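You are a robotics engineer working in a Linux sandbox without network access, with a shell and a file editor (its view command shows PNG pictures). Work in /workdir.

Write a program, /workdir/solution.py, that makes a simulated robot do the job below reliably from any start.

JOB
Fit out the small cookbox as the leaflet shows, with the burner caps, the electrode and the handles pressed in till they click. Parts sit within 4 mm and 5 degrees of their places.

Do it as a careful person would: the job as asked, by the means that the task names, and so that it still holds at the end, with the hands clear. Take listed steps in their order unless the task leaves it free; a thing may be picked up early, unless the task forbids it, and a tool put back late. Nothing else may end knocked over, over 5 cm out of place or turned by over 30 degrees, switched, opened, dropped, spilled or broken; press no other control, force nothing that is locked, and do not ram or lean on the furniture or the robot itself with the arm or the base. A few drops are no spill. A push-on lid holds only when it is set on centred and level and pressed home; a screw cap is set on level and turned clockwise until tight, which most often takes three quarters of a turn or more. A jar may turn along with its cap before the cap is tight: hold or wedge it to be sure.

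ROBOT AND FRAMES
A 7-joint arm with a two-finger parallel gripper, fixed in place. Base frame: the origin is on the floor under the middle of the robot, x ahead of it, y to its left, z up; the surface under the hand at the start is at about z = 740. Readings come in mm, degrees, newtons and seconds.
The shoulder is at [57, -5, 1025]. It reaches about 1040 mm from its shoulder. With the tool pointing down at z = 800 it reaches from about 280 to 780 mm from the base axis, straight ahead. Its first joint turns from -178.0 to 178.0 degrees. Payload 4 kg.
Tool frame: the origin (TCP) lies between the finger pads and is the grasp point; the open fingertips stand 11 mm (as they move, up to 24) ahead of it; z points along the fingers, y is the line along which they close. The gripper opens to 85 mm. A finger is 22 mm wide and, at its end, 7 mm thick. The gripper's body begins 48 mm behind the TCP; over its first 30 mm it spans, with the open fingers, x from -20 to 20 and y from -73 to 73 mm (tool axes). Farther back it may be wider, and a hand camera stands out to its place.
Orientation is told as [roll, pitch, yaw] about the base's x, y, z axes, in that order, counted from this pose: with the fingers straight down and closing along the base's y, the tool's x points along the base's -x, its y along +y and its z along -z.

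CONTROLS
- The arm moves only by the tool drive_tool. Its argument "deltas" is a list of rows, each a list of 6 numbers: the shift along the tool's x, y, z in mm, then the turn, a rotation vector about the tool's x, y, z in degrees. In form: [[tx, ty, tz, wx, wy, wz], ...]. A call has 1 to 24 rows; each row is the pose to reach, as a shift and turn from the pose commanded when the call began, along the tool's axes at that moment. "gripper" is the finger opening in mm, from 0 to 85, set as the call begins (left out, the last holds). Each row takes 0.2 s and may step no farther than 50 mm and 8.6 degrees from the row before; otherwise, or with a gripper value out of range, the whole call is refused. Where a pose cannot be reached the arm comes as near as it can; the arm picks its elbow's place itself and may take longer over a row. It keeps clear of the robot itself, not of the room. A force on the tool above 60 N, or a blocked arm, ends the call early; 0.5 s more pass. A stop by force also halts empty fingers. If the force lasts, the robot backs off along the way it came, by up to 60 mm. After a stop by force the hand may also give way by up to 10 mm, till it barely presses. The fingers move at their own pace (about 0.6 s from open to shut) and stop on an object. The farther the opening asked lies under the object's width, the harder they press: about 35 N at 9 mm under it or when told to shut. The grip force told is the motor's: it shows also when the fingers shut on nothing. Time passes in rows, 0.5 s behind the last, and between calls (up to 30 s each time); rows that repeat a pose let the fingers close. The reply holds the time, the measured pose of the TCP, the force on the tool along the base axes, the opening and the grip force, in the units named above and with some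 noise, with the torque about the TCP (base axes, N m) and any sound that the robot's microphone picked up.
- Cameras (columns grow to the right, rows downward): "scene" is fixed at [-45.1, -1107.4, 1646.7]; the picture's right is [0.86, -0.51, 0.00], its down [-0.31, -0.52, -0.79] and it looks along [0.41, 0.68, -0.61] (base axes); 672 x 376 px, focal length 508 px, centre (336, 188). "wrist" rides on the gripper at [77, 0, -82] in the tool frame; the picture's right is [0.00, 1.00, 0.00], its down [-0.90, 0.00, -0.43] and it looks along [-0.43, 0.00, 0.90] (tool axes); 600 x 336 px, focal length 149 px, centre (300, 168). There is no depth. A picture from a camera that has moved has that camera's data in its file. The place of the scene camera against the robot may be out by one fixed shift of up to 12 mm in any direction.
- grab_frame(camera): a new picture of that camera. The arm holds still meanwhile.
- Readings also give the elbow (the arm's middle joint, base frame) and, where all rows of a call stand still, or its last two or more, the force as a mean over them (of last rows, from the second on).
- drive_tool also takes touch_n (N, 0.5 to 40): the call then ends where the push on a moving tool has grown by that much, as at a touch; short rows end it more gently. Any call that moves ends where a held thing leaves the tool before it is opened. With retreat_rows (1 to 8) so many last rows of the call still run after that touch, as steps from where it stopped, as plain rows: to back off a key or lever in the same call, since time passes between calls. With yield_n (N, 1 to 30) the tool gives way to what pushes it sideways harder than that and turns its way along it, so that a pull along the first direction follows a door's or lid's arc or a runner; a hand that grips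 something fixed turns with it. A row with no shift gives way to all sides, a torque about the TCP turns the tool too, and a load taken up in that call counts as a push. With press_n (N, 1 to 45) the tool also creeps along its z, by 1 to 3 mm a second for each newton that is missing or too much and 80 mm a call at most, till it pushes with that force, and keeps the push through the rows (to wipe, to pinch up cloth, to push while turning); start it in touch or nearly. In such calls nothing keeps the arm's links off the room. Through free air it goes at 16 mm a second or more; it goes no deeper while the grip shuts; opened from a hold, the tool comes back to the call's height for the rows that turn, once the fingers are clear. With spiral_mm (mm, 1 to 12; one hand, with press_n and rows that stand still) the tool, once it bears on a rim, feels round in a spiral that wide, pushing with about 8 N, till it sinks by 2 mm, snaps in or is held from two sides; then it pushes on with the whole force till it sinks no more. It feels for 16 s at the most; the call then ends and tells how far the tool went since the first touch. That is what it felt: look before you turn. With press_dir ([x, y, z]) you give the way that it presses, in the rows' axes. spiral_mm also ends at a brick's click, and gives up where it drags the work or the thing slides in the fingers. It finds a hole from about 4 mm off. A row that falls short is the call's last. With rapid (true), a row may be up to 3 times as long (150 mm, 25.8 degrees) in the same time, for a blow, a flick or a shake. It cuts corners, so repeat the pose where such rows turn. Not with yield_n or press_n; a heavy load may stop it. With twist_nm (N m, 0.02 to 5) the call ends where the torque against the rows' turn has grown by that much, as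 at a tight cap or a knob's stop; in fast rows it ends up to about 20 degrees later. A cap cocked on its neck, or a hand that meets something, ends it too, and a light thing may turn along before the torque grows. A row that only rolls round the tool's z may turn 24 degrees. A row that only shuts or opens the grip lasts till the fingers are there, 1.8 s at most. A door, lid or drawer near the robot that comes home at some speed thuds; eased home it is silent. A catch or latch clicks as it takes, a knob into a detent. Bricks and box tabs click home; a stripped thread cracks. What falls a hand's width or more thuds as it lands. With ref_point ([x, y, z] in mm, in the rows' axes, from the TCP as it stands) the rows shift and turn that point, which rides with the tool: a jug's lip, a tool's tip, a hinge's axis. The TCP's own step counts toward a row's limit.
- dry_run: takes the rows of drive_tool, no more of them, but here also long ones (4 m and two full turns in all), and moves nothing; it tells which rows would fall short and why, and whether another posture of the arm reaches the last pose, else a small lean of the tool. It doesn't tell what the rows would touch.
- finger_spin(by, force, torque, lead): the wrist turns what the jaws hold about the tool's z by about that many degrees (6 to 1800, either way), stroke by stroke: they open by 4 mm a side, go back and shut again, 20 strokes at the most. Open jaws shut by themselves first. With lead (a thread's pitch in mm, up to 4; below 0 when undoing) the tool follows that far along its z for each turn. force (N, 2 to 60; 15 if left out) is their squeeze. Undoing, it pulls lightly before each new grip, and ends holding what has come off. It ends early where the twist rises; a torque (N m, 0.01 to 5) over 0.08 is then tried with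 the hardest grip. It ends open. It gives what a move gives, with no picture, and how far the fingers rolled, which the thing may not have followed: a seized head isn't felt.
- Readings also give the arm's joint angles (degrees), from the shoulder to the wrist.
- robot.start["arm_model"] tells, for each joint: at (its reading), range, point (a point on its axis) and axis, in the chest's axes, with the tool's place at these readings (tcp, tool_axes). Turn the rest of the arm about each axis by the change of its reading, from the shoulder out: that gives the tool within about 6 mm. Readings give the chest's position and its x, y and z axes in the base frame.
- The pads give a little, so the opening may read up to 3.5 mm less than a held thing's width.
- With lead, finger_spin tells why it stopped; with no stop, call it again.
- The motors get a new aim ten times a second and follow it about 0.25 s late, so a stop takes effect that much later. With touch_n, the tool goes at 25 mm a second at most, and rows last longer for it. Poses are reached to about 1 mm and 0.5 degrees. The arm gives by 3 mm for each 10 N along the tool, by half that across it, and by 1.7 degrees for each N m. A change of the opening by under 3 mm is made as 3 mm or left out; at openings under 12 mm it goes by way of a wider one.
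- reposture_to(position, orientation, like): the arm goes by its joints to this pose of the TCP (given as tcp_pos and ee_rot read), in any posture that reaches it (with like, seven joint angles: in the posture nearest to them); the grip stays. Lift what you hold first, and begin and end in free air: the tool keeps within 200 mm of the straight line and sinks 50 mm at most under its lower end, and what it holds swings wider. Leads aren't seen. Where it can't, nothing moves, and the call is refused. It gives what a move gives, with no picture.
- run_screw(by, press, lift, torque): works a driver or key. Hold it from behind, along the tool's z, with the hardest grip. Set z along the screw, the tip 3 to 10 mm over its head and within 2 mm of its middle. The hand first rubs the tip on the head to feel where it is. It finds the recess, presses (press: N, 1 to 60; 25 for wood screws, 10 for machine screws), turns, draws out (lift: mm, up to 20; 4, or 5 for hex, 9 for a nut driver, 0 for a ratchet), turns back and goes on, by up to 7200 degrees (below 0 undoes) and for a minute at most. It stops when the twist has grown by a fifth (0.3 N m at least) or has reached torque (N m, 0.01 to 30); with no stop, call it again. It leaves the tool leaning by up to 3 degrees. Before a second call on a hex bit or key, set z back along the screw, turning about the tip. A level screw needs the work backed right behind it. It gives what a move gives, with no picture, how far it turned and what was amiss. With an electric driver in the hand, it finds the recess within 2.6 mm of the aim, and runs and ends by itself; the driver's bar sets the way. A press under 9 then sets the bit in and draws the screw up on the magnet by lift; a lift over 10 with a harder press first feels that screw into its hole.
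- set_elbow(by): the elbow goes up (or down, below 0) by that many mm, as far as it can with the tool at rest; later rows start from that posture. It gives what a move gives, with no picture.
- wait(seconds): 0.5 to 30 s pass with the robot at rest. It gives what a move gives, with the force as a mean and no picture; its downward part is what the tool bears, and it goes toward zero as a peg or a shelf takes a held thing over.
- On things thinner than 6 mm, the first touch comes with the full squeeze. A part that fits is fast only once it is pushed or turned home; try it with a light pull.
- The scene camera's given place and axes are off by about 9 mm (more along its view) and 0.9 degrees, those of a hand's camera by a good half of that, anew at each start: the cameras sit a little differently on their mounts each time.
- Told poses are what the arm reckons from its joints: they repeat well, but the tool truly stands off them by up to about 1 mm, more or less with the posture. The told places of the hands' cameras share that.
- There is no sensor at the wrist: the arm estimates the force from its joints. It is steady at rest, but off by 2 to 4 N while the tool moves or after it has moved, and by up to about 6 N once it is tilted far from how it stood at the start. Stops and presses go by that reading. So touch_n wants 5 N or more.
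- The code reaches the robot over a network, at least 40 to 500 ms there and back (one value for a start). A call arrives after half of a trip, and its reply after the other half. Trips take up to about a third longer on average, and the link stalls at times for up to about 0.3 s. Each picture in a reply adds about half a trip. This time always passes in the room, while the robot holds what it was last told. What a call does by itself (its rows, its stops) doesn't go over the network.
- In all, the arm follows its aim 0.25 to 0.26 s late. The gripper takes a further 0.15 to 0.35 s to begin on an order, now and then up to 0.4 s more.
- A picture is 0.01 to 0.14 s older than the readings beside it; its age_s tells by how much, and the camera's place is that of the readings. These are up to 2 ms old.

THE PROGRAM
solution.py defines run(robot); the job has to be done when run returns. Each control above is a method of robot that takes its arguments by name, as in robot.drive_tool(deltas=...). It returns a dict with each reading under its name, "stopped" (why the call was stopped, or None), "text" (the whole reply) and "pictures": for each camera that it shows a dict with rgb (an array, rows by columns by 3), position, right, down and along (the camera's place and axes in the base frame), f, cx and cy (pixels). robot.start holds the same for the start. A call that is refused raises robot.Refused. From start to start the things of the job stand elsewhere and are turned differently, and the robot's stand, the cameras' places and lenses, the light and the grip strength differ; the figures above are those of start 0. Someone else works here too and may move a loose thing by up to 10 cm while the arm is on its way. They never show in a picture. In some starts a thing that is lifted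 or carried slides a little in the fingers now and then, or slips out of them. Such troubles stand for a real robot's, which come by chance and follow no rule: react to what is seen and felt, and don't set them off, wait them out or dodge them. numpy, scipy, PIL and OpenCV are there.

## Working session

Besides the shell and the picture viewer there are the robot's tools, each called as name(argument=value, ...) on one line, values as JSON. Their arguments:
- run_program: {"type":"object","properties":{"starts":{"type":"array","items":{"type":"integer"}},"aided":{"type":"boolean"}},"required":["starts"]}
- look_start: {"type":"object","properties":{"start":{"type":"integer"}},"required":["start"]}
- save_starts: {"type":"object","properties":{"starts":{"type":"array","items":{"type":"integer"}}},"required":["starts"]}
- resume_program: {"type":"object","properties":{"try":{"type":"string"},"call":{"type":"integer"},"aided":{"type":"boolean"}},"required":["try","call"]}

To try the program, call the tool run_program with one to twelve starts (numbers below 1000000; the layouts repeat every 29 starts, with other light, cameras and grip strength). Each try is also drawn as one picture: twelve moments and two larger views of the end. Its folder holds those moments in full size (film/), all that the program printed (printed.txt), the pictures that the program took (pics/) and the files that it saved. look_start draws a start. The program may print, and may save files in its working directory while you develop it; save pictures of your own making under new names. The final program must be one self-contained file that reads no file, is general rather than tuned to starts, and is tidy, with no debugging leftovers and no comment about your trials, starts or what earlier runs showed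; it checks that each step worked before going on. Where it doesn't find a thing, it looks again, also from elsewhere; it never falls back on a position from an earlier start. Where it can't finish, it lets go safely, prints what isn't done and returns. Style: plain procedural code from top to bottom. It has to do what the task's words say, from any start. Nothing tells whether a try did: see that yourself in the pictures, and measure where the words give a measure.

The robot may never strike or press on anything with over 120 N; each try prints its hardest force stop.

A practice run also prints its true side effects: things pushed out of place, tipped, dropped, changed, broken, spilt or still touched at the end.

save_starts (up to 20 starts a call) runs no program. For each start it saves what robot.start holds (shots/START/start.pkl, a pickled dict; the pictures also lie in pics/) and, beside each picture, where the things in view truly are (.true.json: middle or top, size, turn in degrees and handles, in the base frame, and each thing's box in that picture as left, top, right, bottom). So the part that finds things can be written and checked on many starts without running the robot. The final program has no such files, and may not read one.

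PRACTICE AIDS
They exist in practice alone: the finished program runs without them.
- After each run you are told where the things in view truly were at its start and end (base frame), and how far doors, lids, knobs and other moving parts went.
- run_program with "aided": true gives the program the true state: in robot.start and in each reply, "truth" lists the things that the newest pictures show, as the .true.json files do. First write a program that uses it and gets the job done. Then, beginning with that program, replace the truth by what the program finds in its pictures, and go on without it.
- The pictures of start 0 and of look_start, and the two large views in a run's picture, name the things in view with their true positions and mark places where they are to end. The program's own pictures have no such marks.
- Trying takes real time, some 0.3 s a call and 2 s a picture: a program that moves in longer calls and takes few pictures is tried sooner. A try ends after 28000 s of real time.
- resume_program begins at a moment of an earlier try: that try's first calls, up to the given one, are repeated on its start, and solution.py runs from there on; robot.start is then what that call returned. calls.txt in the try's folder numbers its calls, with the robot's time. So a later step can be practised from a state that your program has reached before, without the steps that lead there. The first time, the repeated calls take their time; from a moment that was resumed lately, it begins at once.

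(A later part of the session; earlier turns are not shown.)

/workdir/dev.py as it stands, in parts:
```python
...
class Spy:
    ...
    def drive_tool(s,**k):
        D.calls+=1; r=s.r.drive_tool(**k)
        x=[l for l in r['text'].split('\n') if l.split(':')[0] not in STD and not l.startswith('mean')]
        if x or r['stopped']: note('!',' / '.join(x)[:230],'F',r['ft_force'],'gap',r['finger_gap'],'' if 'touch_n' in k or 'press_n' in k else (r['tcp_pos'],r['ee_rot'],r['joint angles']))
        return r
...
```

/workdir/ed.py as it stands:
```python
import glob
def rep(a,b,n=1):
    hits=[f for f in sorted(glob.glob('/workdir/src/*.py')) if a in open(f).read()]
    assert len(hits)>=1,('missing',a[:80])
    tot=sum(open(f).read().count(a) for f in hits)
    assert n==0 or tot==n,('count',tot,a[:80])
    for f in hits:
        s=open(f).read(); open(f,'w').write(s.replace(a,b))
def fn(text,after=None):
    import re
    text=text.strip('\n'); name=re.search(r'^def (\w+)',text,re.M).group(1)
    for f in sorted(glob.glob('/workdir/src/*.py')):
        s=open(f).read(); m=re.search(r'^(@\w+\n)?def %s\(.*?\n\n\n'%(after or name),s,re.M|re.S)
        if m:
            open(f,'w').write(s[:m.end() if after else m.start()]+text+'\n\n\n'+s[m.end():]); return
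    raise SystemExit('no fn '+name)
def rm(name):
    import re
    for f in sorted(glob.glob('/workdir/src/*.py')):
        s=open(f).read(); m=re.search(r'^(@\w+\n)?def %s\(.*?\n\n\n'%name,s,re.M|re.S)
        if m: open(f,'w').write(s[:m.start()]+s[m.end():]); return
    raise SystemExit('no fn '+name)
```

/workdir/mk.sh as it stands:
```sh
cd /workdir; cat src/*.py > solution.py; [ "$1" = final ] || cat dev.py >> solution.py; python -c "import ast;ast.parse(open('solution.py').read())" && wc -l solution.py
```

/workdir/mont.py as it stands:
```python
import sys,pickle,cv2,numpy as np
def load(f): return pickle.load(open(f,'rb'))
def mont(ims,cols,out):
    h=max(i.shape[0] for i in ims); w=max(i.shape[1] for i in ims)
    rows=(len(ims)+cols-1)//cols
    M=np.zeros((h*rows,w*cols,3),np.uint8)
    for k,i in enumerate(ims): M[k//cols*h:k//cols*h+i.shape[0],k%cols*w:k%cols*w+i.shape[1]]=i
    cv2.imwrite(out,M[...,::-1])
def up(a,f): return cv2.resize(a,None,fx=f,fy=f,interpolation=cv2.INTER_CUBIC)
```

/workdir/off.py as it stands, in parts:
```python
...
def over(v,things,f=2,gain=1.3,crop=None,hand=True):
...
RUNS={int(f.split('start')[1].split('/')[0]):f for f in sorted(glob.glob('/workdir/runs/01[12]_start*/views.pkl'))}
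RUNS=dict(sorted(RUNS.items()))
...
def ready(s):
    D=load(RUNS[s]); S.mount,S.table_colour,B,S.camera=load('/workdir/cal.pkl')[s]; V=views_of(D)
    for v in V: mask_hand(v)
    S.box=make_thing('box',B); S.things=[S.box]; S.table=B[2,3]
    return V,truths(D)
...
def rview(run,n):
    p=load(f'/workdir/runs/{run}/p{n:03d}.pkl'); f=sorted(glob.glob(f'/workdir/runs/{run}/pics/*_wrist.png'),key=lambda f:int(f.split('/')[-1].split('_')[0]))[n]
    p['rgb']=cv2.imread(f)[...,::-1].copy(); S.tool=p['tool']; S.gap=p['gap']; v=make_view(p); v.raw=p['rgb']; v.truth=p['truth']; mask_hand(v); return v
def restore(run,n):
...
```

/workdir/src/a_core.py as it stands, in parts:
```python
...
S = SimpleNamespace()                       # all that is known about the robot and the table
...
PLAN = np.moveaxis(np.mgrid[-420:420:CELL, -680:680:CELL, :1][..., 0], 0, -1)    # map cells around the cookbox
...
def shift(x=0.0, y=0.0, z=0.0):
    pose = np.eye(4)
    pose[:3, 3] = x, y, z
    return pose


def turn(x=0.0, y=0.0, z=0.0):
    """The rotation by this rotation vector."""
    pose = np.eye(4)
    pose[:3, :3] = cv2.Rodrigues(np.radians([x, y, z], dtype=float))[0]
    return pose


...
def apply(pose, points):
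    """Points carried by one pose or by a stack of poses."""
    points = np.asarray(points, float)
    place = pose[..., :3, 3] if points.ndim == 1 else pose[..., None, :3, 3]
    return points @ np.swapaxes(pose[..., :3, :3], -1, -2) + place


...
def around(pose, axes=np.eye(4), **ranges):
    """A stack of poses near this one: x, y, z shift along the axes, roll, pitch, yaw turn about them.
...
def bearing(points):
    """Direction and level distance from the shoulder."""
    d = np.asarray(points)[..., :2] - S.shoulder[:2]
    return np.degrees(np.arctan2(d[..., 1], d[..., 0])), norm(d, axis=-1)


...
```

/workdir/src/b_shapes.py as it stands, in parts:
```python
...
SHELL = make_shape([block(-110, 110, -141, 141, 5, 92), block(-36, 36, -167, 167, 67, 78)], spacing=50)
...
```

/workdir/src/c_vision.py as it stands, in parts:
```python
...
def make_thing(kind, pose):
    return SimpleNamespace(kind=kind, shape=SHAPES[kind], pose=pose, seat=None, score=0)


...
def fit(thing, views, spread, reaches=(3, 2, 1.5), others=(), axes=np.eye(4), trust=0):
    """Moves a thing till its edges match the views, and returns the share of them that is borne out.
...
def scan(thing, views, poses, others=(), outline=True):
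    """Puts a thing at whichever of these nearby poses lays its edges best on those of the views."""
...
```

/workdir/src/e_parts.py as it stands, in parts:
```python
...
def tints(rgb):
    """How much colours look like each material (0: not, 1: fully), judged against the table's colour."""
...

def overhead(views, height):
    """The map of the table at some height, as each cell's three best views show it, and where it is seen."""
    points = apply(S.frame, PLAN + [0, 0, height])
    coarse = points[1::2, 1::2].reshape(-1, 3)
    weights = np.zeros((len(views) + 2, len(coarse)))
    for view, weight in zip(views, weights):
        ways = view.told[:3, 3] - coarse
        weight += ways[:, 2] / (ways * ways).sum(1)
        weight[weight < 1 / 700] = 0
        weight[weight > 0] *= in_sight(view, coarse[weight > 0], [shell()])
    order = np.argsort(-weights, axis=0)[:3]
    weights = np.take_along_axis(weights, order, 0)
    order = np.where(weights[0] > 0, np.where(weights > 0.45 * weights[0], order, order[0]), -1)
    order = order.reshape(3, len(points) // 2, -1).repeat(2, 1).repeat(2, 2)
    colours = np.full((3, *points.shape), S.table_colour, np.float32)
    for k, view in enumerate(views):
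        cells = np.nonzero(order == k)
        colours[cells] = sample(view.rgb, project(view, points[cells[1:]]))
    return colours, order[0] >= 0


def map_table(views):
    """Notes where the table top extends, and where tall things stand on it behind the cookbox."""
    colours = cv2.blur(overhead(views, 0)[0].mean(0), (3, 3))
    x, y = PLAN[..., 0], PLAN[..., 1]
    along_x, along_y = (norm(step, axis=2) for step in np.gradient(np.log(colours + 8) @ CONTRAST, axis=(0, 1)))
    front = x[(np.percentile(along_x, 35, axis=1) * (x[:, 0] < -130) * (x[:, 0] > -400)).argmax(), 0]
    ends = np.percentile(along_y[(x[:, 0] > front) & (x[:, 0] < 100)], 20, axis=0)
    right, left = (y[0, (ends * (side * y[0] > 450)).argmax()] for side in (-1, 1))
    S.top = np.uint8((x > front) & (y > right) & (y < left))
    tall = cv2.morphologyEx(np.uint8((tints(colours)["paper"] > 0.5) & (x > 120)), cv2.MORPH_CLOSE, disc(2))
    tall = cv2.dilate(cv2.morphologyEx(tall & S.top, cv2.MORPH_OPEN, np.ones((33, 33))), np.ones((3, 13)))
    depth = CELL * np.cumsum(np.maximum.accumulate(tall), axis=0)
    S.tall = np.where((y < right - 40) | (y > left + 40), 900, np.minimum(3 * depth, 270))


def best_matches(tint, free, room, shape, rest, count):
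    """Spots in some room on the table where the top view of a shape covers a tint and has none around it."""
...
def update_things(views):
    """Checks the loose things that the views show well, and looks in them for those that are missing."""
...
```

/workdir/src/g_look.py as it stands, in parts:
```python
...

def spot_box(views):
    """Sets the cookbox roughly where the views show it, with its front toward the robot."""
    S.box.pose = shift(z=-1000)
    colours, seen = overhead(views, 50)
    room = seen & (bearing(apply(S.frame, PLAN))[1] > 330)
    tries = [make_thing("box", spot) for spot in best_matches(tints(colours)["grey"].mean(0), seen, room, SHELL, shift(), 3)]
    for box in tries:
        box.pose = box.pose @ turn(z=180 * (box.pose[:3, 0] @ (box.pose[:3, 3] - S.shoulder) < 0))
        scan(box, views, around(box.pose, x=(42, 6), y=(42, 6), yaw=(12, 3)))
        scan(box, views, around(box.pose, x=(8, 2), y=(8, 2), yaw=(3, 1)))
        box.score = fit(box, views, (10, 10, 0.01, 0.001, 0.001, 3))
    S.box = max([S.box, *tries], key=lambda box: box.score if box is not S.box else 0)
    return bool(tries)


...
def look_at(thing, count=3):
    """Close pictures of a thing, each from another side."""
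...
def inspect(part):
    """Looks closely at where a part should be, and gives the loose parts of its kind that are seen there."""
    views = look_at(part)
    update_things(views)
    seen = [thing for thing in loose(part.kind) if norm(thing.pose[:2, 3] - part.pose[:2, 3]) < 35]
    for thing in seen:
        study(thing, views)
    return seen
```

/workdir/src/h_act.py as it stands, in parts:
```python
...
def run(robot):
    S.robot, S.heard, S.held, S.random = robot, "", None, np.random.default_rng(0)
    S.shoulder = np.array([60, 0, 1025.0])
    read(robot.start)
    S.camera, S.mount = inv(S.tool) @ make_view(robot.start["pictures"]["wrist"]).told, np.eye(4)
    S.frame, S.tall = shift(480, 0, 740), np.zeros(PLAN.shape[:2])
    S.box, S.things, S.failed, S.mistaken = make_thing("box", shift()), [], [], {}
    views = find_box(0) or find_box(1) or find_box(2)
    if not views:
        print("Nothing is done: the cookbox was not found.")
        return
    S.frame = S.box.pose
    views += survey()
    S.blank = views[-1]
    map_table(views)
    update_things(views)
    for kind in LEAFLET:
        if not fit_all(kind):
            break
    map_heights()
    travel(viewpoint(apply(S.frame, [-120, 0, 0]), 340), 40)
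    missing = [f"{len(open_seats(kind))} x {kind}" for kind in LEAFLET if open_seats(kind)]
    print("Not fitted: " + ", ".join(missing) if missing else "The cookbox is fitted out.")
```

View /workdir/v/a.png

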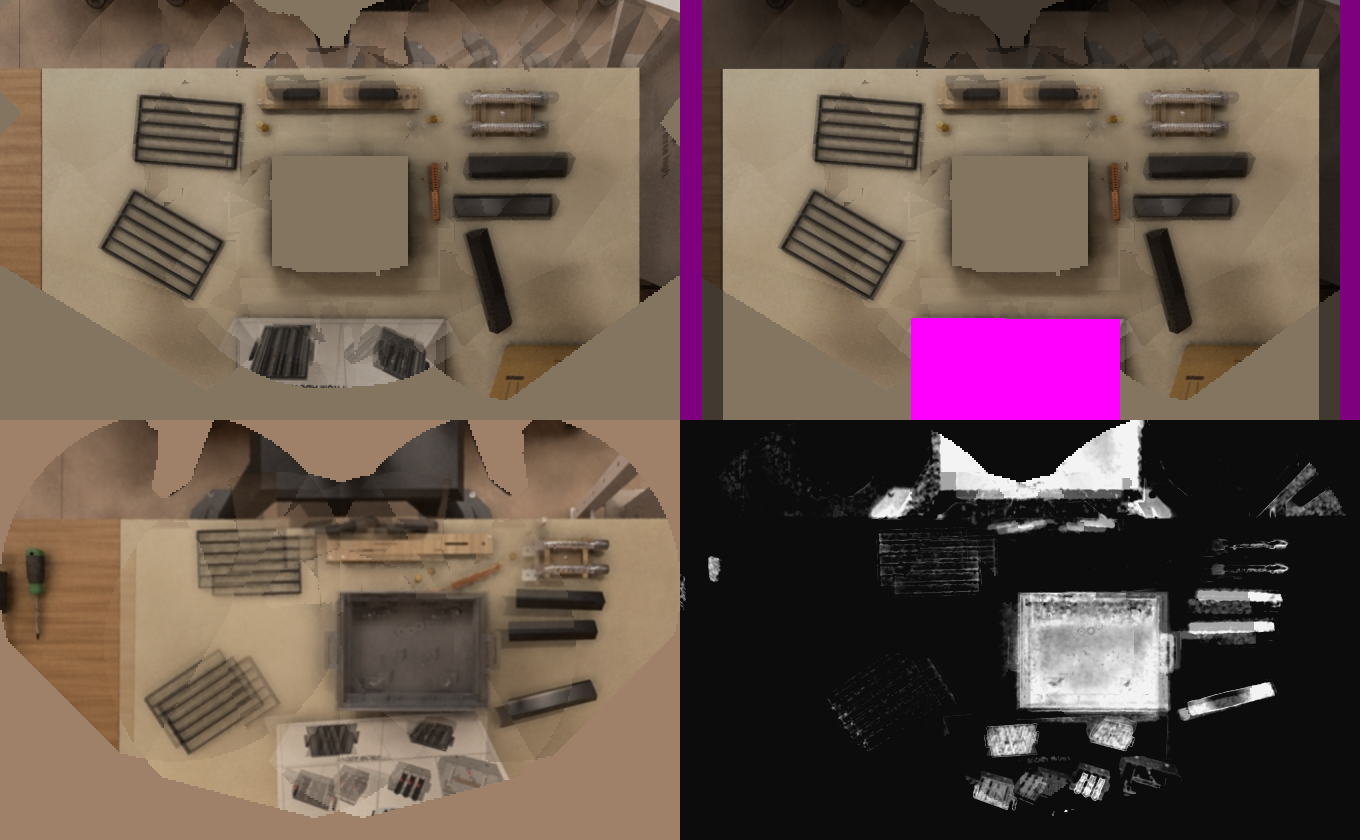

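```bash
cd /workdir && python - <<'E'
from ed import *
rep("np.cumsum(np.maximum.accumulate(tall), axis=0)","np.cumsum(np.maximum.accumulate(tall), axis=0, dtype=float)")
rep("def overhead(views, height):","def overhead(views, height, farthest=700):")
rep("weight < 1 / 700","weight < 1 / farthest")
rep("overhead(views, 0)[0]","overhead(views, 0, 1300)[0]")
fn('''
def spot_box(views):
    """Sets the cookbox roughly where the views show it, with its front toward the robot."""
    colours, seen = overhead(views, 85)
    room = seen & (bearing(apply(S.frame, PLAN))[1] > 330)
    for spot, yaw in product(best_matches(tints(colours)["grey"].mean(0), seen, room, SHELL, shift(), 2), (0, 90, 180, 270)):
        box = make_thing("box", spot @ turn(z=yaw))
        if box.pose[:2, 0] @ (box.pose[:2, 3] - S.shoulder[:2]) > 0:
            scan(box, views, around(box.pose, x=(42, 6), y=(42, 6), yaw=(12, 3)))
            scan(box, views, around(box.pose, x=(8, 2), y=(8, 2), yaw=(3, 1)))
            box.score = fit(box, views, (10, 10, 0.01, 0.001, 0.001, 3))
            S.box = box if box.score > S.box.score else S.box
    return S.box.score > 0
''')
rep('''    S.box.pose = shift(z=-1000)
    table =''','''    S.box = make_thing("box", shift(z=-1000))
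    table =''')
rep('''S.box, S.things, S.failed, S.mistaken = make_thing("box", shift()), [], [], {}''','''S.things, S.failed, S.mistaken = [], [], {}''')
rep('''    views = look_at(part)
    update_things(views)
''','''    views = look_at(part)
    if not views:
        return []
    update_things(views)
''')
E
cat > t.py <<'E'
from off import *
I=[]
for s in RUNS:
    V,T=ready(s); S.things=[]; S.frame=S.box.pose; map_table(V[3:]); c=overhead(V[3:],0,1300)[0].mean(0).astype(np.uint8)
    c[cv2.morphologyEx(np.uint8(S.tall>0),cv2.MORPH_GRADIENT,np.ones((3,3)))>0]=(255,0,255); c[cv2.morphologyEx(S.top,cv2.MORPH_GRADIENT,np.ones((3,3)))>0]=(0,255,0)
    I.append(cv2.resize(c,None,fx=.55,fy=.55,interpolation=cv2.INTER_AREA))
mont(I,4,'v/a.png')
E
python t.py; bash mk.sh
```

```text
1511 solution.py
```

run_program(starts=[9,2], aided=true)

```text
start 9: the program ran to its end; ended at 526 s after 268 calls; force stops 0; side effects: none; picture: runs/014_start9/film.png
truly, at the start (base frame, mm): short burner middle [399.0, 369.0, 759.0], turned 180.0 degrees; small grate middle [464.0, -263.0, 745.0], turned 175.0 degrees; short burner middle [453.0, 369.0, 759.0], turned 180.0 degrees; small grate middle [687.0, -315.0, 745.0], turned 150.0 degrees; short heat tent middle [532.0, 394.0, 752.0], turned 0.0 degrees; short heat tent middle [611.0, 366.0, 752.0], turned 0.0 degrees; short heat tent middle [754.0, 338.0, 752.0], turned -75.0 degrees; crossover tube middle [582.0, 233.0, 747.0], turned 3.0 degrees; burner cap middle [454.0, -109.0, 749.0], turned 105.0 degrees; burner cap middle [437.0, 228.0, 749.0], turned 121.0 degrees; carry handle middle [396.0, 119.0, 763.0], turned 0.0 degrees; carry handle middle [396.0, -40.0, 763.0], turned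 0.0 degrees; spark electrode middle [449.0, 187.0, 760.0], turned 130.0 degrees; small cookbox middle [619.0, 41.0, 786.0], turned -90.0 degrees
truly, at the end (base frame, mm): short burner middle [616.0, 114.0, 778.0], turned -90.0 degrees; small grate middle [464.0, -263.0, 745.0], turned 175.0 degrees; short burner middle [616.0, -31.0, 778.0], turned -90.0 degrees; small grate middle [687.0, -315.0, 745.0], turned 150.0 degrees; short heat tent middle [529.0, 463.0, 752.0], turned 0.0 degrees; short heat tent middle [611.0, 366.0, 752.0], turned 0.0 degrees; short heat tent middle [754.0, 338.0, 752.0], turned -75.0 degrees; crossover tube middle [639.0, 40.0, 778.0], turned 90.0 degrees; burner cap middle [688.0, -31.0, 788.0], turned 112.0 degrees; burner cap middle [688.0, 113.0, 788.0], turned 67.0 degrees; carry handle middle [396.0, 119.0, 763.0], turned 0.0 degrees; carry handle middle [396.0, -40.0, 763.0], turned 0.0 degrees; spark electrode middle [505.0, 235.0, 747.0], turned 139.0 degrees; small cookbox middle [619.0, 41.0, 786.0], turned -90.0 degrees
Not fitted: 1 x electrode, 3 x tent, 2 x grate, 2 x handle

start 2: the program ran to its end; ended at 1544 s after 893 calls; force stops 0; side effects: none; picture: runs/014_start2/film.png
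truly, at the start (base frame, mm): short burner middle [299.0, 469.0, 759.0], turned 180.0 degrees; small grate middle [325.0, -176.0, 745.0], turned 2.0 degrees; short burner middle [353.0, 469.0, 759.0], turned 180.0 degrees; small grate middle [643.0, -278.0, 745.0], turned -147.0 degrees; short heat tent middle [420.0, 448.0, 752.0], turned -2.0 degrees; short heat tent middle [491.0, 432.0, 752.0], turned 2.0 degrees; short heat tent middle [648.0, 433.0, 752.0], turned -166.0 degrees; crossover tube middle [368.0, 260.0, 747.0], turned -69.0 degrees; burner cap middle [356.0, 158.0, 749.0], turned -123.0 degrees; burner cap middle [323.0, 344.0, 749.0], turned -157.0 degrees; carry handle middle [254.0, 0.0, 757.0], turned -171.0 degrees; carry handle middle [255.0, 133.0, 757.0], turned 177.0 degrees; spark electrode middle [249.0, 411.0, 760.0], turned -22.0 degrees; small cookbox middle [519.0, 141.0, 786.0], turned -90.0 degrees
truly, at the end (base frame, mm): short burner middle [516.0, 213.0, 778.0], turned -90.0 degrees; small grate middle [325.0, -176.0, 745.0], turned 2.0 degrees; short burner middle [517.0, 69.0, 778.0], turned -90.0 degrees; small grate middle [643.0, -278.0, 745.0], turned -147.0 degrees; short heat tent middle [521.0, 79.0, 807.0], turned 91.0 degrees; short heat tent middle [520.0, 141.0, 806.0], turned 90.0 degrees; short heat tent middle [523.0, 432.0, 752.0], turned 118.0 degrees; crossover tube middle [539.0, 140.0, 778.0], turned -90.0 degrees; burner cap middle [588.0, 213.0, 788.0], turned -109.0 degrees; carry handle middle [254.0, 0.0, 757.0], turned -171.0 degrees; carry handle middle [255.0, 133.0, 757.0], turned 177.0 degrees; small cookbox middle [519.0, 141.0, 786.0], turned -90.0 degrees; cookbox leaflet middle [767.0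, 87.0, 873.0], turned -86.0 degrees
Not fitted: 2 x tent, 2 x grate, 2 x handle
```

```bash
cd /workdir; cut -c1-200 runs/014_start9/log.txt | head -100
```

```text
  12 c8 p4   spot_box box [144.3  41.8  -0. ] yaw0 tilt0 s0.28  [5s]
  42 c20 p10  find_box (True, 'box [139.2  41.2  -0.3] yaw-0 tilt0 s0.45 TRUE[-0.2 -0.2] y0.0 t0', array([ 1. ,  1.4, -2.6, -0.3,  0.1, -0.1])) [8s]
  68 c40 p20  survey 10 
  68 c40 p20  update_things +grate [  68.2 -356.1    5. ] yaw60 tilt0 s1.67 TRUE[-0.3 -0.1  0.3] y-0.3 t0; +grate [-155.1 -304.3    5. ] yaw85 tilt0 s1.62 TRUE[-0.   0.   0.3] y-0.3 t0; +tent [136.7 2
 100 c46 p23  update_things +tube [-34.9 187.6   2.8] yaw3 tilt0 s1.79 TRUE[-2.4  4.2  4.5] y0.2 t0 
 100 c46 p23  study burner [-165.2  326.9   20.1] yaw-91 tilt4 s1.19 TRUE[-1.1  0.8 -0.8] y1.0 t1 ripple 7 0.181 views 3 
 100 c46 p23  >> seat burner cost 1.5 lean 6,10 grip [-10.    2.9  16.7] to [ -2.3 -72.   37.5] yaw0 tilt0
 109 c49 p24   reach_for (array([-0.1,  0.3, -0. ]), 's0.45', 'TRUE[-1.1  0.8 -0.8] y1.0 t1') 
 114 c52 p24  pick (True, 17.5) 
 120 c55 p25   look_in_hand [0.2 0.1 0.3 0.  1.6 0.1] s0.62 TRUE[ 0.2 -0.3 -1.2] y-0.0 t1 
 120 c55 p25   check_box True [-0.4  0.3 -0.1] s0.49 TRUE[ 0.2 -0.5] y0.1 t0 
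 122 c58 p25    ! stopped in row 13: the force on the tool changed by as much as was asked; the commanded pose now lies on the row's line, as far along as the tool got F [-0.9, -0.3, 2.4] gap 17.5 
 126 c58 p25   feel (True, 'left 5.4', array([ -2. , -71.5,  38.9])) 
 133 c64 p27    check_box True [ 0.  -0.1  0. ] s0.45 TRUE[ 0.2 -0.4] y0.1 t0 
 133 c64 p27   sits_right True [ 0.4 -0.1  0.3  0.  -0.1  0.2] s0.63 TRUE[-0.4  0.6  0.8] y0.1 t0 
 133 c64 p27  seat True 
 144 c70 p30  study burner [-220.1  327.    17.1] yaw-90 tilt2 s1.44 TRUE[-0.2  0.7  2.2] y0.2 t1 ripple -0 0.181 views 3 
 144 c70 p30  >> seat burner cost 1.9 lean 2,0 grip [-10.    0.   16.9] to [-2.6 72.2 37.5] yaw-0 tilt0
 149 c73 p31   reach_for (array([ 0.2, -0.1,  0. ]), 's0.41', 'TRUE[-0.2  0.7  2.2] y0.2 t1') 
 155 c76 p31  pick (True, 18.2) 
 160 c79 p32   look_in_hand [-0.9  0.  -0.3  0.  -0.6  0. ] s0.58 TRUE[ 0.2 -0.3  1.3] y0.2 t9 
 160 c79 p32   check_box True [-0.3 -0.4  0.1] s0.47 TRUE[0.5 0. ] y-0.0 t0 
 163 c82 p32    ! stopped in row 15: the force on the tool changed by as much as was asked; the commanded pose now lies on the row's line, as far along as the tool got F [-0.4, -0.2, 1.4] gap 17.5 
 166 c83 p32    ! stopped in row 4: the force on the tool changed by as much as was asked; the commanded pose now lies on the row's line, as far along as the tool got F [0.1, -0.2, 0.6] gap 17.5 
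 168 c84 p32    ! stopped in row 4: the force on the tool changed by as much as was asked; the commanded pose now lies on the row's line, as far along as the tool got F [0.1, -0.6, 0.3] gap 17.5 
 170 c84 p32   feel (True, 'left 4.4', array([-2.6, 72.4, 37.9])) 
 178 c90 p34    check_box True [ 0.2  0.1 -0.2] s0.45 TRUE[ 0.2 -0.1] y0.1 t0 
 178 c90 p34   sits_right True [-0.5  0.3  0.   0.1 -0.2  0.2] s0.53 TRUE[-0.6  0.9  0.9] y0.1 t0 
 178 c90 p34  seat True 
 192 c96 p37  update_things +handle rack [-223.4    0.     0. ] yaw90 tilt0 s1.94 ; -handle rack 
 192 c96 p37  study cap [-164.9 -150.4    8.7] yaw-9 tilt0 s2.10 TRUE[-0.3  0.1  0.5] t0 views 3 
 192 c96 p37  >> seat cap cost 0.4 lean 0,0 grip [ 0.  0. 19.] to [ 67.9 -72.3  47.9] yaw-0 tilt0
 200 c99 p38   reach_for (array([-0.1, -0.1, -0. ]), 's0.68', 'TRUE[-0.3  0.1  0.5] t0') 
 206 c102 p38  pick (True, 15.5) 
 210 c105 p39   look_in_hand [-0.8  0.  -0.   0.   0.3 -0. ] s0.61 TRUE[ 0.5  0.3 -0.3] t0 
 210 c105 p39   check_box True [0.2 0.5 0.1] s0.64 TRUE[ 0.  -0.5] y0.0 t0 
 215 c108 p39   feel (False, 'left 2.5', array([ 68.5, -72. ,  49.5])) 
 215 c109 p39    ! the tool went since the first touch: [0.3, -0.1, -4.4] / heard: snap / stopped in row 10: it sank and bears again, or is held from two sides; the commanded pose is now the measured 
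 224 c110 p39   press (True, array([ 69.1, -71.9,  45.1]), [0.0, 1.1, 0.9]) 
 233 c116 p41    check_box True [-0.1 -0.2  0. ] s0.47 TRUE[ 0.1 -0.4] y-0.0 t0 
 233 c116 p41   sits_right True [ 0.3 -0.1 -0.6  0.  -0.  -0.1] s0.78 TRUE[ 0.6 -0.4  0.5] t0 
 233 c116 p41  seat True 
 245 c122 p44  update_things +tube [-36.  191.6   6.3] yaw3 tilt0 s1.93 TRUE[-1.3  0.2  1. ] y-0.1 t0; +electrode [-170.8  146.2   20.3] yaw-0 tilt0 s0.94 TRUE[ 0.6 -0.4 -0. ] t0; -tube; -electrode 
 245 c122 p44  study cap [-182.4  186.2    8.7] yaw11 tilt0 s1.85 TRUE[0.1 0.5 0.5] t0 views 3 
 245 c122 p44  >> seat cap cost 0.4 lean 0,0 grip [ 0.  0. 19.] to [68.2 72.2 47.8] yaw-60 tilt0
 253 c125 p45   reach_for (array([ 0.2,  0. , -0. ]), 's0.62', 'TRUE[0.1 0.5 0.5] t0') 
 259 c128 p45  pick (True, 15.8) 
 264 c131 p46   look_in_hand [-0.6 -0.  -0.  -0.   0.3  0. ] s0.61 TRUE[1.  0.1 0.6] t0 
 264 c131 p46   check_box True [ 0.  -0.6  0.1] s0.61 TRUE[0.1 0.2] y-0.1 t0 
 269 c134 p46   feel (False, 'left 2.4', array([68.5, 72.3, 49.4])) 
 269 c135 p46    ! the tool went since the first touch: [-1.6, 0.3, -4.0] / heard: snap / stopped in row 10: it sank and bears again, or is held from two sides; the commanded pose is now the measured 
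 277 c136 p46   press (True, array([67.6, 72.4, 45.3]), [0.0, -1.1, 0.6]) 
 286 c142 p48    check_box True [0.3 0.2 0. ] s0.44 TRUE[-0.2  0. ] y-0.1 t0 
 286 c142 p48   sits_right True [ 0.2 -0.  -0.2 -0.  -0.1 -0.1] s0.75 TRUE[ 0.4 -0.1  0.4] t0 
 286 c142 p48  seat True 
 298 c149 p51  update_things +tent [-86.7 422.5  12.4] yaw90 tilt0 s0.63 TRUE[-3.7 -0.8 -0.1] y-0.1 t0; -tent 
 298 c149 p51  study tube [-37.5 191.5   7. ] yaw3 tilt0 s1.98 TRUE[0.2 0.3 0.3] y0.0 t0 ripple 0 0.201 views 3 
 298 c149 p51  >> seat tube cost 4.6 lean 14,10 grip [-19.5   0.   21. ] to [19.9 -0.2 36.9] yaw90 tilt0
 308 c152 p52   reach_for (array([ 0.1, -0.2, -0. ]), 's0.56', 'TRUE[0.2 0.3 0.3] y0.0 t0') 
 314 c155 p52  pick (True, 12.5) 
 320 c158 p53   look_in_hand [-0.1 -0.   0.1  0.  -0.4 -0. ] s0.84 TRUE[ 0.1 -0.6  0.8] y0.2 t4 
 320 c158 p53   check_box True [-0.2 -0.2 -0.1] s0.37 TRUE[-0.   0.2] y0.0 t0 
 322 c161 p53    ! stopped in row 12: the force on the tool changed by as much as was asked; the commanded pose now lies on the row's line, as far along as the tool got F [-0.3, 0.7, 1.1] gap 12.5 
 325 c162 p53    ! stopped in row 5: the force on the tool changed by as much as was asked; the commanded pose now lies on the row's line, as far along as the tool got F [-0.4, -0.3, 1.2] gap 11.9 
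 327 c163 p53    ! stopped in row 5: the force on the tool changed by as much as was asked; the commanded pose now lies on the row's line, as far along as the tool got F [0.5, -0.8, 1.6] gap 11.9 
 328 c163 p53   feel (True, 'left 5.3', array([19.9, -0.7, 38.3])) 
 336 c169 p55    check_box True [ 0.   0.6 -0. ] s0.51 TRUE[-0.  -0.4] y0.0 t0 
 336 c169 p55   sits_right True [-0.6 -1.1  0.1 -0.4  0.2  0.1] s0.77 TRUE[ 0.1 -1.4  1.3] y0.0 t0 
 336 c169 p55  seat True 
 349 c175 p58  study electrode [-170.9  146.    20. ] yaw1 tilt0 s1.04 TRUE[ 0.7 -0.3  0.3] t0 views 3 
 349 c175 p58  >> seat electrode cost 0.3 lean 0,0 grip [ 0.  0. 18.] to [-42.3   0.2  37. ] yaw0 tilt0
 355 c178 p59   reach_for (array([-0.2, -0.1,  0. ]), 's0.30', 'TRUE[ 0.7 -0.3  0.3] t0') 
 360 c181 p59  pick (True, 13.9) 
 365 c184 p60   look_in_hand [ 0.4  0.   0.  -0.  -0.3 -0. ] s0.72 TRUE[-0.5 -0.3  0.5] t0 
 365 c184 p60   check_box True [-0.1 -0.2  0. ] s0.51 TRUE[ 0.1 -0.2] y-0.0 t0 
 367 c187 p60    ! stopped in row 11: the force on the tool changed by as much as was asked; the commanded pose now lies on the row's line, as far along as the tool got F [1.3, 0.7, 1.1] gap 13.9 
 371 c188 p60   feel (False, 'left 2.2', array([-41.7,   0.3,  38.2])) 
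 371 c189 p60    ! the tool went since the first touch: [-1.1, -1.0, 0.0] F [10.0, 9.9, 6.4] gap 13.9 
 388 c190 p60   press (False, array([-42.4,  -0.4,  38.2]), [9.7, 9.5, 3.4]) 
 392 c194 p61   look_in_hand [-0.5  0.  -0.   0.   0.2 -0. ] s0.32 TRUE[1.5 0.6 0.4] t16 
 392 c194 p61   check_box True [-0.1 -0.   0.1] s0.53 TRUE[ 0.2 -0.1] y-0.1 t0 
 394 c197 p61    ! stopped in row 6: the force on the tool changed by as much as was asked; the commanded pose now lies on the row's line, as far along as the tool got F [0.9, 0.3, 1.2] gap 13.5 
 396 c198 p61    ! stopped in row 4: the force on the tool changed by as much as was asked; the commanded pose now lies on the row's line, as far along as the tool got F [0.7, 0.0, 0.5] gap 13.5 
 397 c199 p61    ! stopped in row 4: the force on the tool changed by as much as was asked; the commanded pose now lies on the row's line, as far along as the tool got F [0.9, -0.1, 0.2] gap 13.5 
 398 c199 p61   feel (True, 'left 11.3', array([-41.2,  -0.1,  47.3])) 
 398 c200 p61    ! the tool went since the first touch: [-6.8, -1.4, -5.3] / stopped in row 10: it sank and bears again, or is held from two sides; the commanded pose is now the measured one F [0.8, -
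 409 c201 p61   press (False, array([-48.1,  -1.3,  42.1]), [0.5, -0.3, 0.7]) 
 412 c205 p62   look_in_hand [-0.7  0.  -0.   0.   0.3  0. ] s0.39 TRUE[1.7 0.9 0.3] t17 
 412 c205 p62   check_box True [-0.2  0.  -0. ] s0.50 TRUE[ 0.4 -0.1] y-0.0 t0 
 414 c208 p62    ! stopped in row 7: the force on the tool changed by as much as was asked; the commanded pose now lies on the row's line, as far along as the tool got F [-0.8, 0.3, 0.9] gap 13.5 
 416 c209 p62    ! stopped in row 5: the force on the tool changed by as much as was asked; the commanded pose now lies on the row's line, as far along as the tool got F [-1.2, 0.1, 0.1] gap 13.5 
 418 c210 p62    ! stopped in row 4: the force on the tool changed by as much as was asked; the commanded pose now lies on the row's line, as far along as the tool got F [-0.7, 0.8, -0.2] gap 13.5 
 419 c210 p62   feel (True, 'left 11.1', array([-42.1,  -0.4,  47.1])) 
 419 c211 p62    ! the tool went since the first touch: [-5.6, -1.7, -6.7] / stopped in row 10: it sank and bears again, or is held from two sides; the commanded pose is now the measured one F [1.9, -
 438 c212 p62   press (False, array([-47.4,  -1.7,  40.5]), [1.5, -0.2, 0.9]) 
 439 c213 p62  seat False 
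 444 c216 p63    look_in_hand [-0.8  0.  -0.   0.   0.2 -0. ] s0.35 TRUE[1.9 2.1 1.7] t16 
 446 c219 p63     ! stopped in row 11: the force on the tool changed by as much as was asked; the commanded pose now lies on the row's line, as far along as the tool got F [1.2, 0.4, 1.8] gap 13.5 
 448 c220 p63     ! stopped in row 3: the force on the tool changed by as much as was asked; the commanded pose now lies on the row's line, as far along as the tool got F [0.5, 0.0, 0.8] gap 13.5 
 450 c221 p63     ! stopped in row 3: the force on the tool changed by as much as was asked; the commanded pose now lies on the row's line, as far along as the tool got F [-0.1, -1.0, 1.5] gap 13.5 
```

View /workdir/v/a.png

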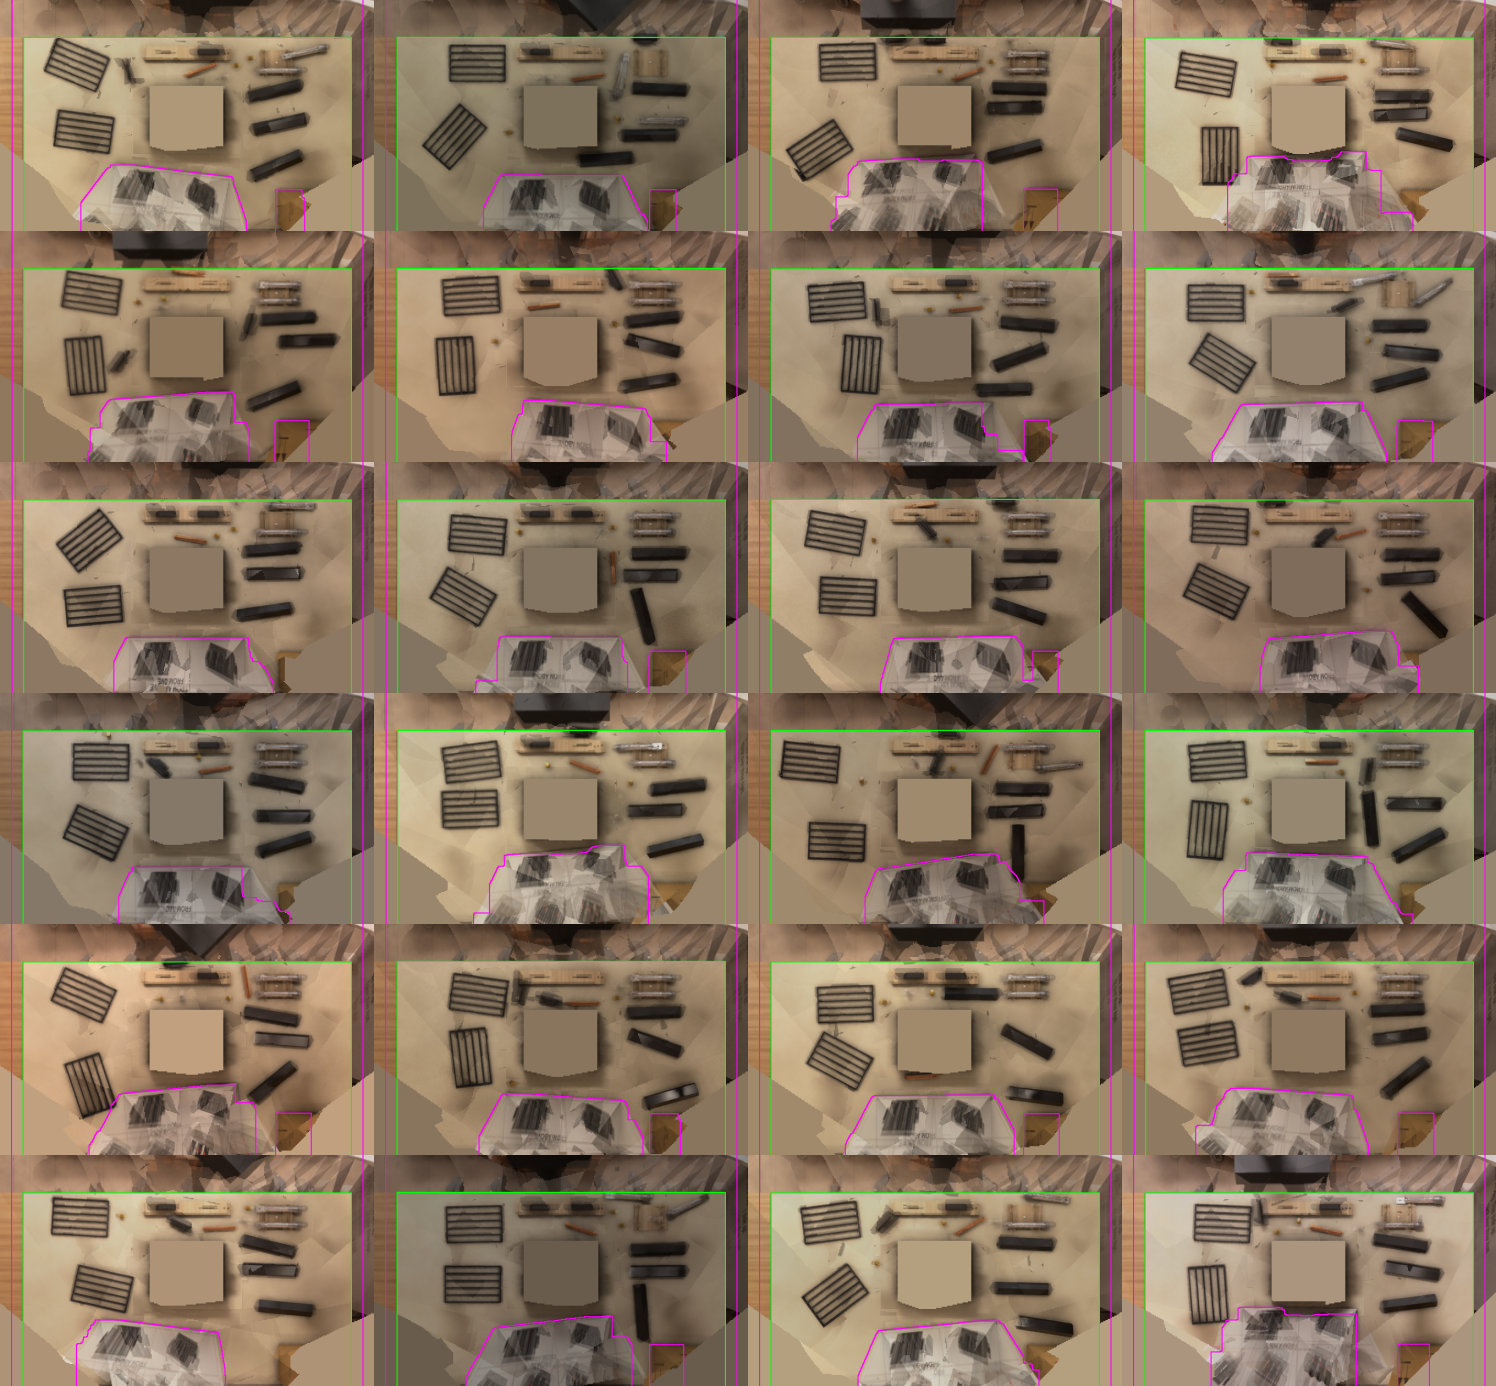

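```bash
cd /workdir && sed -i "s|if x or r\['stopped'\]: note('!',' / '.join(x)\[:230\]|x=[l.split('; the commanded')[0] for l in x if 'changed by as much' not in l]\n        if x: note('!',' / '.join(x)[:230]|" dev.py; grep -v "changed by as much" runs/014_start2/log.txt | grep -n "look_in_hand\|sits_right" | head -12 | cut -c1-150;  grep -v "changed by as much" runs/014_start2/log.txt | awk '/study tent/{f=1} f' | cut -c1-170 | head -64; tail -1 runs/014_start2/log.txt
```

```text
9: 125 c55 p25   look_in_hand [-0.5 -0.   0.1 -0.   0.8 -0. ] s0.56 TRUE[-0.4 -0.8 -0.5] y-0.4 t5 
13: 140 c64 p27   sits_right True [ 0.3 -0.7  0.4 -0.1 -0.2  0.3] s0.54 TRUE[-0.6 -0.8  0.9] y-0.2 t0 
19: 170 c79 p32   look_in_hand [-0.1  0.  -0.1  0.  -0.6  0. ] s0.51 TRUE[-1.1 -0.8  0.5] y0.0 t4 
23: 190 c90 p34   sits_right True [-0.7 -0.   0.2 -0.1 -0.2 -0.4] s0.45 TRUE[-1.5 -1.4  0.7] y-0.2 t0 
29: 227 c105 p39   look_in_hand [-0.  -0.   0.  -0.   0.1  0. ] s0.59 TRUE[ 0.3 -0.8  0.3] t0 
35: 250 c116 p41   sits_right True [ 0.4 -0.1 -0.  -0.   0.  -0. ] s0.62 TRUE[ 0.  -1.   0.3] t0 
63: 313 c145 p50   look_in_hand [ 0.1  0.   0.  -0.   0.1  0. ] s0.64 TRUE[-0.6 -0.9 -1.8] t0 
69: 334 c157 p52   sits_right True [ 0.3 -0.  -0.2  0.  -0.  -0. ] s0.81 TRUE[ 0.1 -1.2  0.3] t0 
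76: 370 c173 p57   look_in_hand [ 0.7 -0.   0.  -0.   0.3 -0. ] s0.71 TRUE[-0.9 -1.9  0.6] y-0.2 t0 
80: 387 c184 p59   sits_right True [ 0.4 -1.6  0.7  0.5  0.  -0.2] s0.75 TRUE[-0.4 -1.4  1.4] y-0.2 t0 
86: 415 c199 p64   look_in_hand [ 0.   0.   0.   0.  -0.1  0. ] s0.61 TRUE[-0.4 -1.2  0.3] t0 
91: 442 c208 p65   look_in_hand [-1.1  0.  -0.   0.   0.3 -0. ] s0.53 TRUE[ 0.4 -0.3  0.2] t8 
 478 c227 p70  study tent [-98.2 308.8  12.5] yaw88 tilt0 s1.30 TRUE[-0.9 -2.3 -0.3] y-0.4 t0 views 3 
 478 c227 p70  >> seat tent cost 0.5 lean 0,0 grip [0.  0.  9.7] to [ 0.2  0.3 65.7] yaw0 tilt0
 484 c230 p71   reach_for (array([-0.3, -0.1,  0. ]), 's0.69', 'TRUE[-0.9 -2.3 -0.3] y-0.4 t0') 
 492 c233 p71   feel (True, 'left 4.8', '') 
 495 c236 p71  pick (True, 44.1) 
 502 c240 p72   look_in_hand [ 0.5  0.   0.4  0.1 -0.5  0. ] s0.60 TRUE[-1.5 -1.1 -4.8] y-0.2 t0 
 502 c240 p72   check_box True [-0.6 -0.1 -0. ] s0.52 TRUE[-0.5 -1. ] y-0.2 t0 
 502 c241 p72    ! stopped in row 3: the held thing left the tool; the commanded pose is now the measured one F [-2.0, -1.3, 0.3] gap 30.0 ([517.9, 142.0, 866.2], [0.2, 0
 503 c241 p72   travel ('FAILED', '[ -1.    0.2 123.4] yaw0 tilt179', '[ -2.    0.2 126.4] yaw0 tilt179') 
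 503 c241 p72  seat False 
 503 c241 p72    travel ('FAILED', '[ -26.5 -269.6   40.6] yaw-30 tilt179', '[ -2.    0.2 126.4] yaw0 tilt179') 
 503 c241 p72   lay False 
 503 c241 p72    travel ('FAILED', '[ -44.5 -489.6   40.6] yaw-30 tilt179', '[ -2.    0.2 126.4] yaw0 tilt179') 
 503 c241 p72   lay False 
 503 c241 p72    travel ('FAILED', '[  31.4 -251.9   40.6] yaw0 tilt179', '[ -2.    0.2 126.4] yaw0 tilt179') 
 503 c241 p72   lay False 
 503 c241 p72    travel ('FAILED', '[-104.5 -505.6   40.6] yaw-30 tilt179', '[ -2.    0.2 126.4] yaw0 tilt179') 
 503 c241 p72   lay False 
 503 c241 p72    travel ('FAILED', '[-164.5 -507.6   40.6] yaw-30 tilt179', '[ -2.    0.2 126.4] yaw0 tilt179') 
 503 c241 p72   lay False 
 503 c241 p72    travel ('FAILED', '[ -48.2 -429.4   40.6] yaw-60 tilt179', '[ -2.    0.2 126.4] yaw0 tilt179') 
 503 c241 p72   lay False 
 503 c241 p72    travel ('FAILED', '[ -50.2 -325.4   40.6] yaw-60 tilt179', '[ -2.    0.2 126.4] yaw0 tilt179') 
 503 c241 p72   lay False 
 507 c243 p72  put_aside False 
 516 c249 p75  study tent [-28.7 293.8  12.4] yaw91 tilt0 s1.81 TRUE[ 0.6 -3.6 -0.2] y0.3 t0 views 3 
 516 c249 p75  >> seat tent cost 0.2 lean 0,0 grip [0.  0.  9.7] to [-0.4  0.1 65.5] yaw0 tilt0
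 523 c251 p75     ! out of reach, approached as far as the arm can: row 4 (row 4: joint 7 at its end (1 is at the shoulder); short by 2.0 mm and 3.0 degrees) F [-0.2, 0.9
 525 c252 p75     ! out of reach, approached as far as the arm can: row 1 (row 1: joint 7 at its end (1 is at the shoulder); short by 16.0 mm and 5.0 degrees) F [-1.0, 0.
 526 c253 p75     ! out of reach, approached as far as the arm can: row 1 (row 1: joint 7 at its end (1 is at the shoulder); short by 15.0 mm and 5.0 degrees) F [-1.1, 0.
 527 c253 p75    travel ('FAILED', '[-28.7 293.9  40.2] yaw91 tilt180', '[-34.8 294.7  85. ] yaw82 tilt178') 
 527 c253 p75   reach_for ('NONE', 's0.73', 'TRUE[ 0.6 -3.6 -0.2] y0.3 t0') 
 527 c253 p75  pick (False, 56.0) 
 536 c259 p78  study tent [-28.4 290.6  12.4] yaw91 tilt0 s1.43 TRUE[ 0.3 -0.4 -0.2] y0.5 t0 views 3 
 536 c259 p78  >> seat tent cost 0.8 lean 0,0 grip [0.  0.  9.7] to [-0.4  0.1 65.5] yaw-180 tilt0
 540 c262 p79   reach_for (array([0.3, 0.8, 0. ]), 's0.65', 'TRUE[ 0.3 -0.4 -0.2] y0.5 t0') 
 547 c265 p79   feel (True, 'left 4.7', '') 
 551 c268 p79  pick (True, 44.1) 
 557 c271 p80   look_in_hand [-0.8  0.1 -0.4  0.1  2.8  0.1] s0.54 TRUE[ 1.5 -0.3 -0.7] y0.0 t0 
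 557 c271 p80   check_box True [-0.1 -0.4 -0.2] s0.56 TRUE[-0.4 -0.6] y0.0 t0 
 566 c276 p80   feel (True, 'left 5.8', array([ 0.1, -0.2, 67.3])) 
 575 c282 p82    check_box True [ 0.2 -0.4  0.1] s0.43 TRUE[-0.6 -0.2] y-0.1 t0 
 575 c282 p82   sits_right True [-1.1  0.4  0.5 -0.3  0.1  0.3] s0.48 TRUE[ 0.4 -0.2  0.7] y-0.1 t0 
 575 c282 p82  seat True 
 586 c288 p85  study tent [129.  290.4  12.5] yaw105 tilt0 s1.24 TRUE[-0.   0.4 -0.3] y-0.8 t0 views 3 
 586 c288 p85  >> seat tent cost 2.5 lean 0,0 grip [-15.    0.    9.7] to [ -0.5 -72.6  65.5] yaw-0 tilt0
 598 c292 p86   reach_for (array([-0., -0.,  0.]), 's0.62', 'TRUE[-0.   0.4 -0.3] y-0.8 t0') 
 605 c295 p86  pick (True, 44.1) 
 612 c298 p87   look_in_hand [-1.2  0.3 -0.4  0.1  1.9  0.2] s0.37 TRUE[1.4 0.  0. ] y0.0 t0 
 612 c298 p87   check_box True [-0.1  0.5  0.2] s0.45 TRUE[-0.5 -0.7] y-0.3 t0 
 617 c301 p87   feel (True, 'left 20.9', array([ -0.2, -71.4,  82.4])) 
 620 c305 p88   look_in_hand [-0.4  0.1 -0.2  0.1  1.1  0. ] s0.45 TRUE[ 1.5 -0.2 -0.3] y-0.4 t2 
 620 c305 p88   check_box True [-0.2 -0.  -0.1] s0.50 TRUE[-0.3 -0.6] y-0.2 t0 
 628 c310 p88   feel (True, 'left 21.3', array([ -0.2, -71.7,  82.9])) 
 632 c314 p89   look_in_hand [-0.3  0.  -0.2  0.1  1.2 -0. ] s0.45 TRUE[ 1.9 -0.6 -0.1] y-0.3 t2 
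 632 c314 p89   check_box True [-0.1  0.1  0. ] s0.52 TRUE[-0.3 -0.7] y-0.2 t0 
 640 c319 p89   feel (True, 'left 22.1', array([ -0.3, -72.1,  83.7])) 
 641 c320 p89  seat False 
 646 c323 p90    look_in_hand [-0.2 -0.2 -0.2  0.   0.2  0. ] s0.57 TRUE[1.8 0.2 0. ] y-0.3 t3 
 651 c326 p90    feel (True, 'left 4.6', array([  7.1, 318.1,  13.3])) 
 654 c328 p90   lay True 
 654 c328 p90  put_aside False 
 662 c334 p93  study tent [  7.  320.1  12.7] yaw31 tilt0 s1.08 TRUE[ 1.  -2.  -0.5] y-0.7 t0 views 3 
 662 c334 p93  >> seat tent cost 0.0 lean 0,0 grip [0.  0.  9.7] to [ -0.6 -72.1  65.4] yaw0 tilt0
1544 c893 p181  END cpu 128
```

```bash
cd /workdir && grep "joint 7" runs/014_start2/log.txt | head -3 | cut -c130-330; cat > show.py <<'E'
from off import *
I=[]
for a in sys.argv[1:]:
    run,ns=a.split(':')
    for n in map(int,ns.split(',')):
        try: restore(run,n+1); ih=S.in_hand
        except OSError: ih=None
        restore(run,n); v=rview(run,n)
        if S.held and ih is not None: S.held.pose=S.tool@ih
        I+=[np.uint8(np.clip(up(v.raw,2)*1.7,0,255))[40:560,350:850],over(v,[S.held] if S.held else S.things,2,1.7)[40:560,350:850]]
mont(I,4,'v/a.png')
E
python show.py 014_start2:72,80,87 014_start9:32
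```

```text
t by 2.0 mm and 3.0 degrees) F [-0.2, 0.9, 0.2] gap 56.0 ([483.8, 436.5, 825.3], [1.2, 1.8, -97.9], [18.7, 85.5, -100.9, 68.2, -88.7, -100.1, 175.0])
t by 16.0 mm and 5.0 degrees) F [-1.0, 0.9, -0.3] gap 56.0 ([484.2, 436.4, 824.6], [1.3, 1.8, -98.0], [18.7, 85.5, -100.8, 68.2, -88.7, -100.1, 175.0])
t by 15.0 mm and 5.0 degrees) F [-1.1, 0.9, -0.4] gap 56.0 ([484.3, 436.4, 824.8], [1.3, 1.8, -98.0], [18.7, 85.5, -100.8, 68.2, -88.7, -100.1, 175.0])
```

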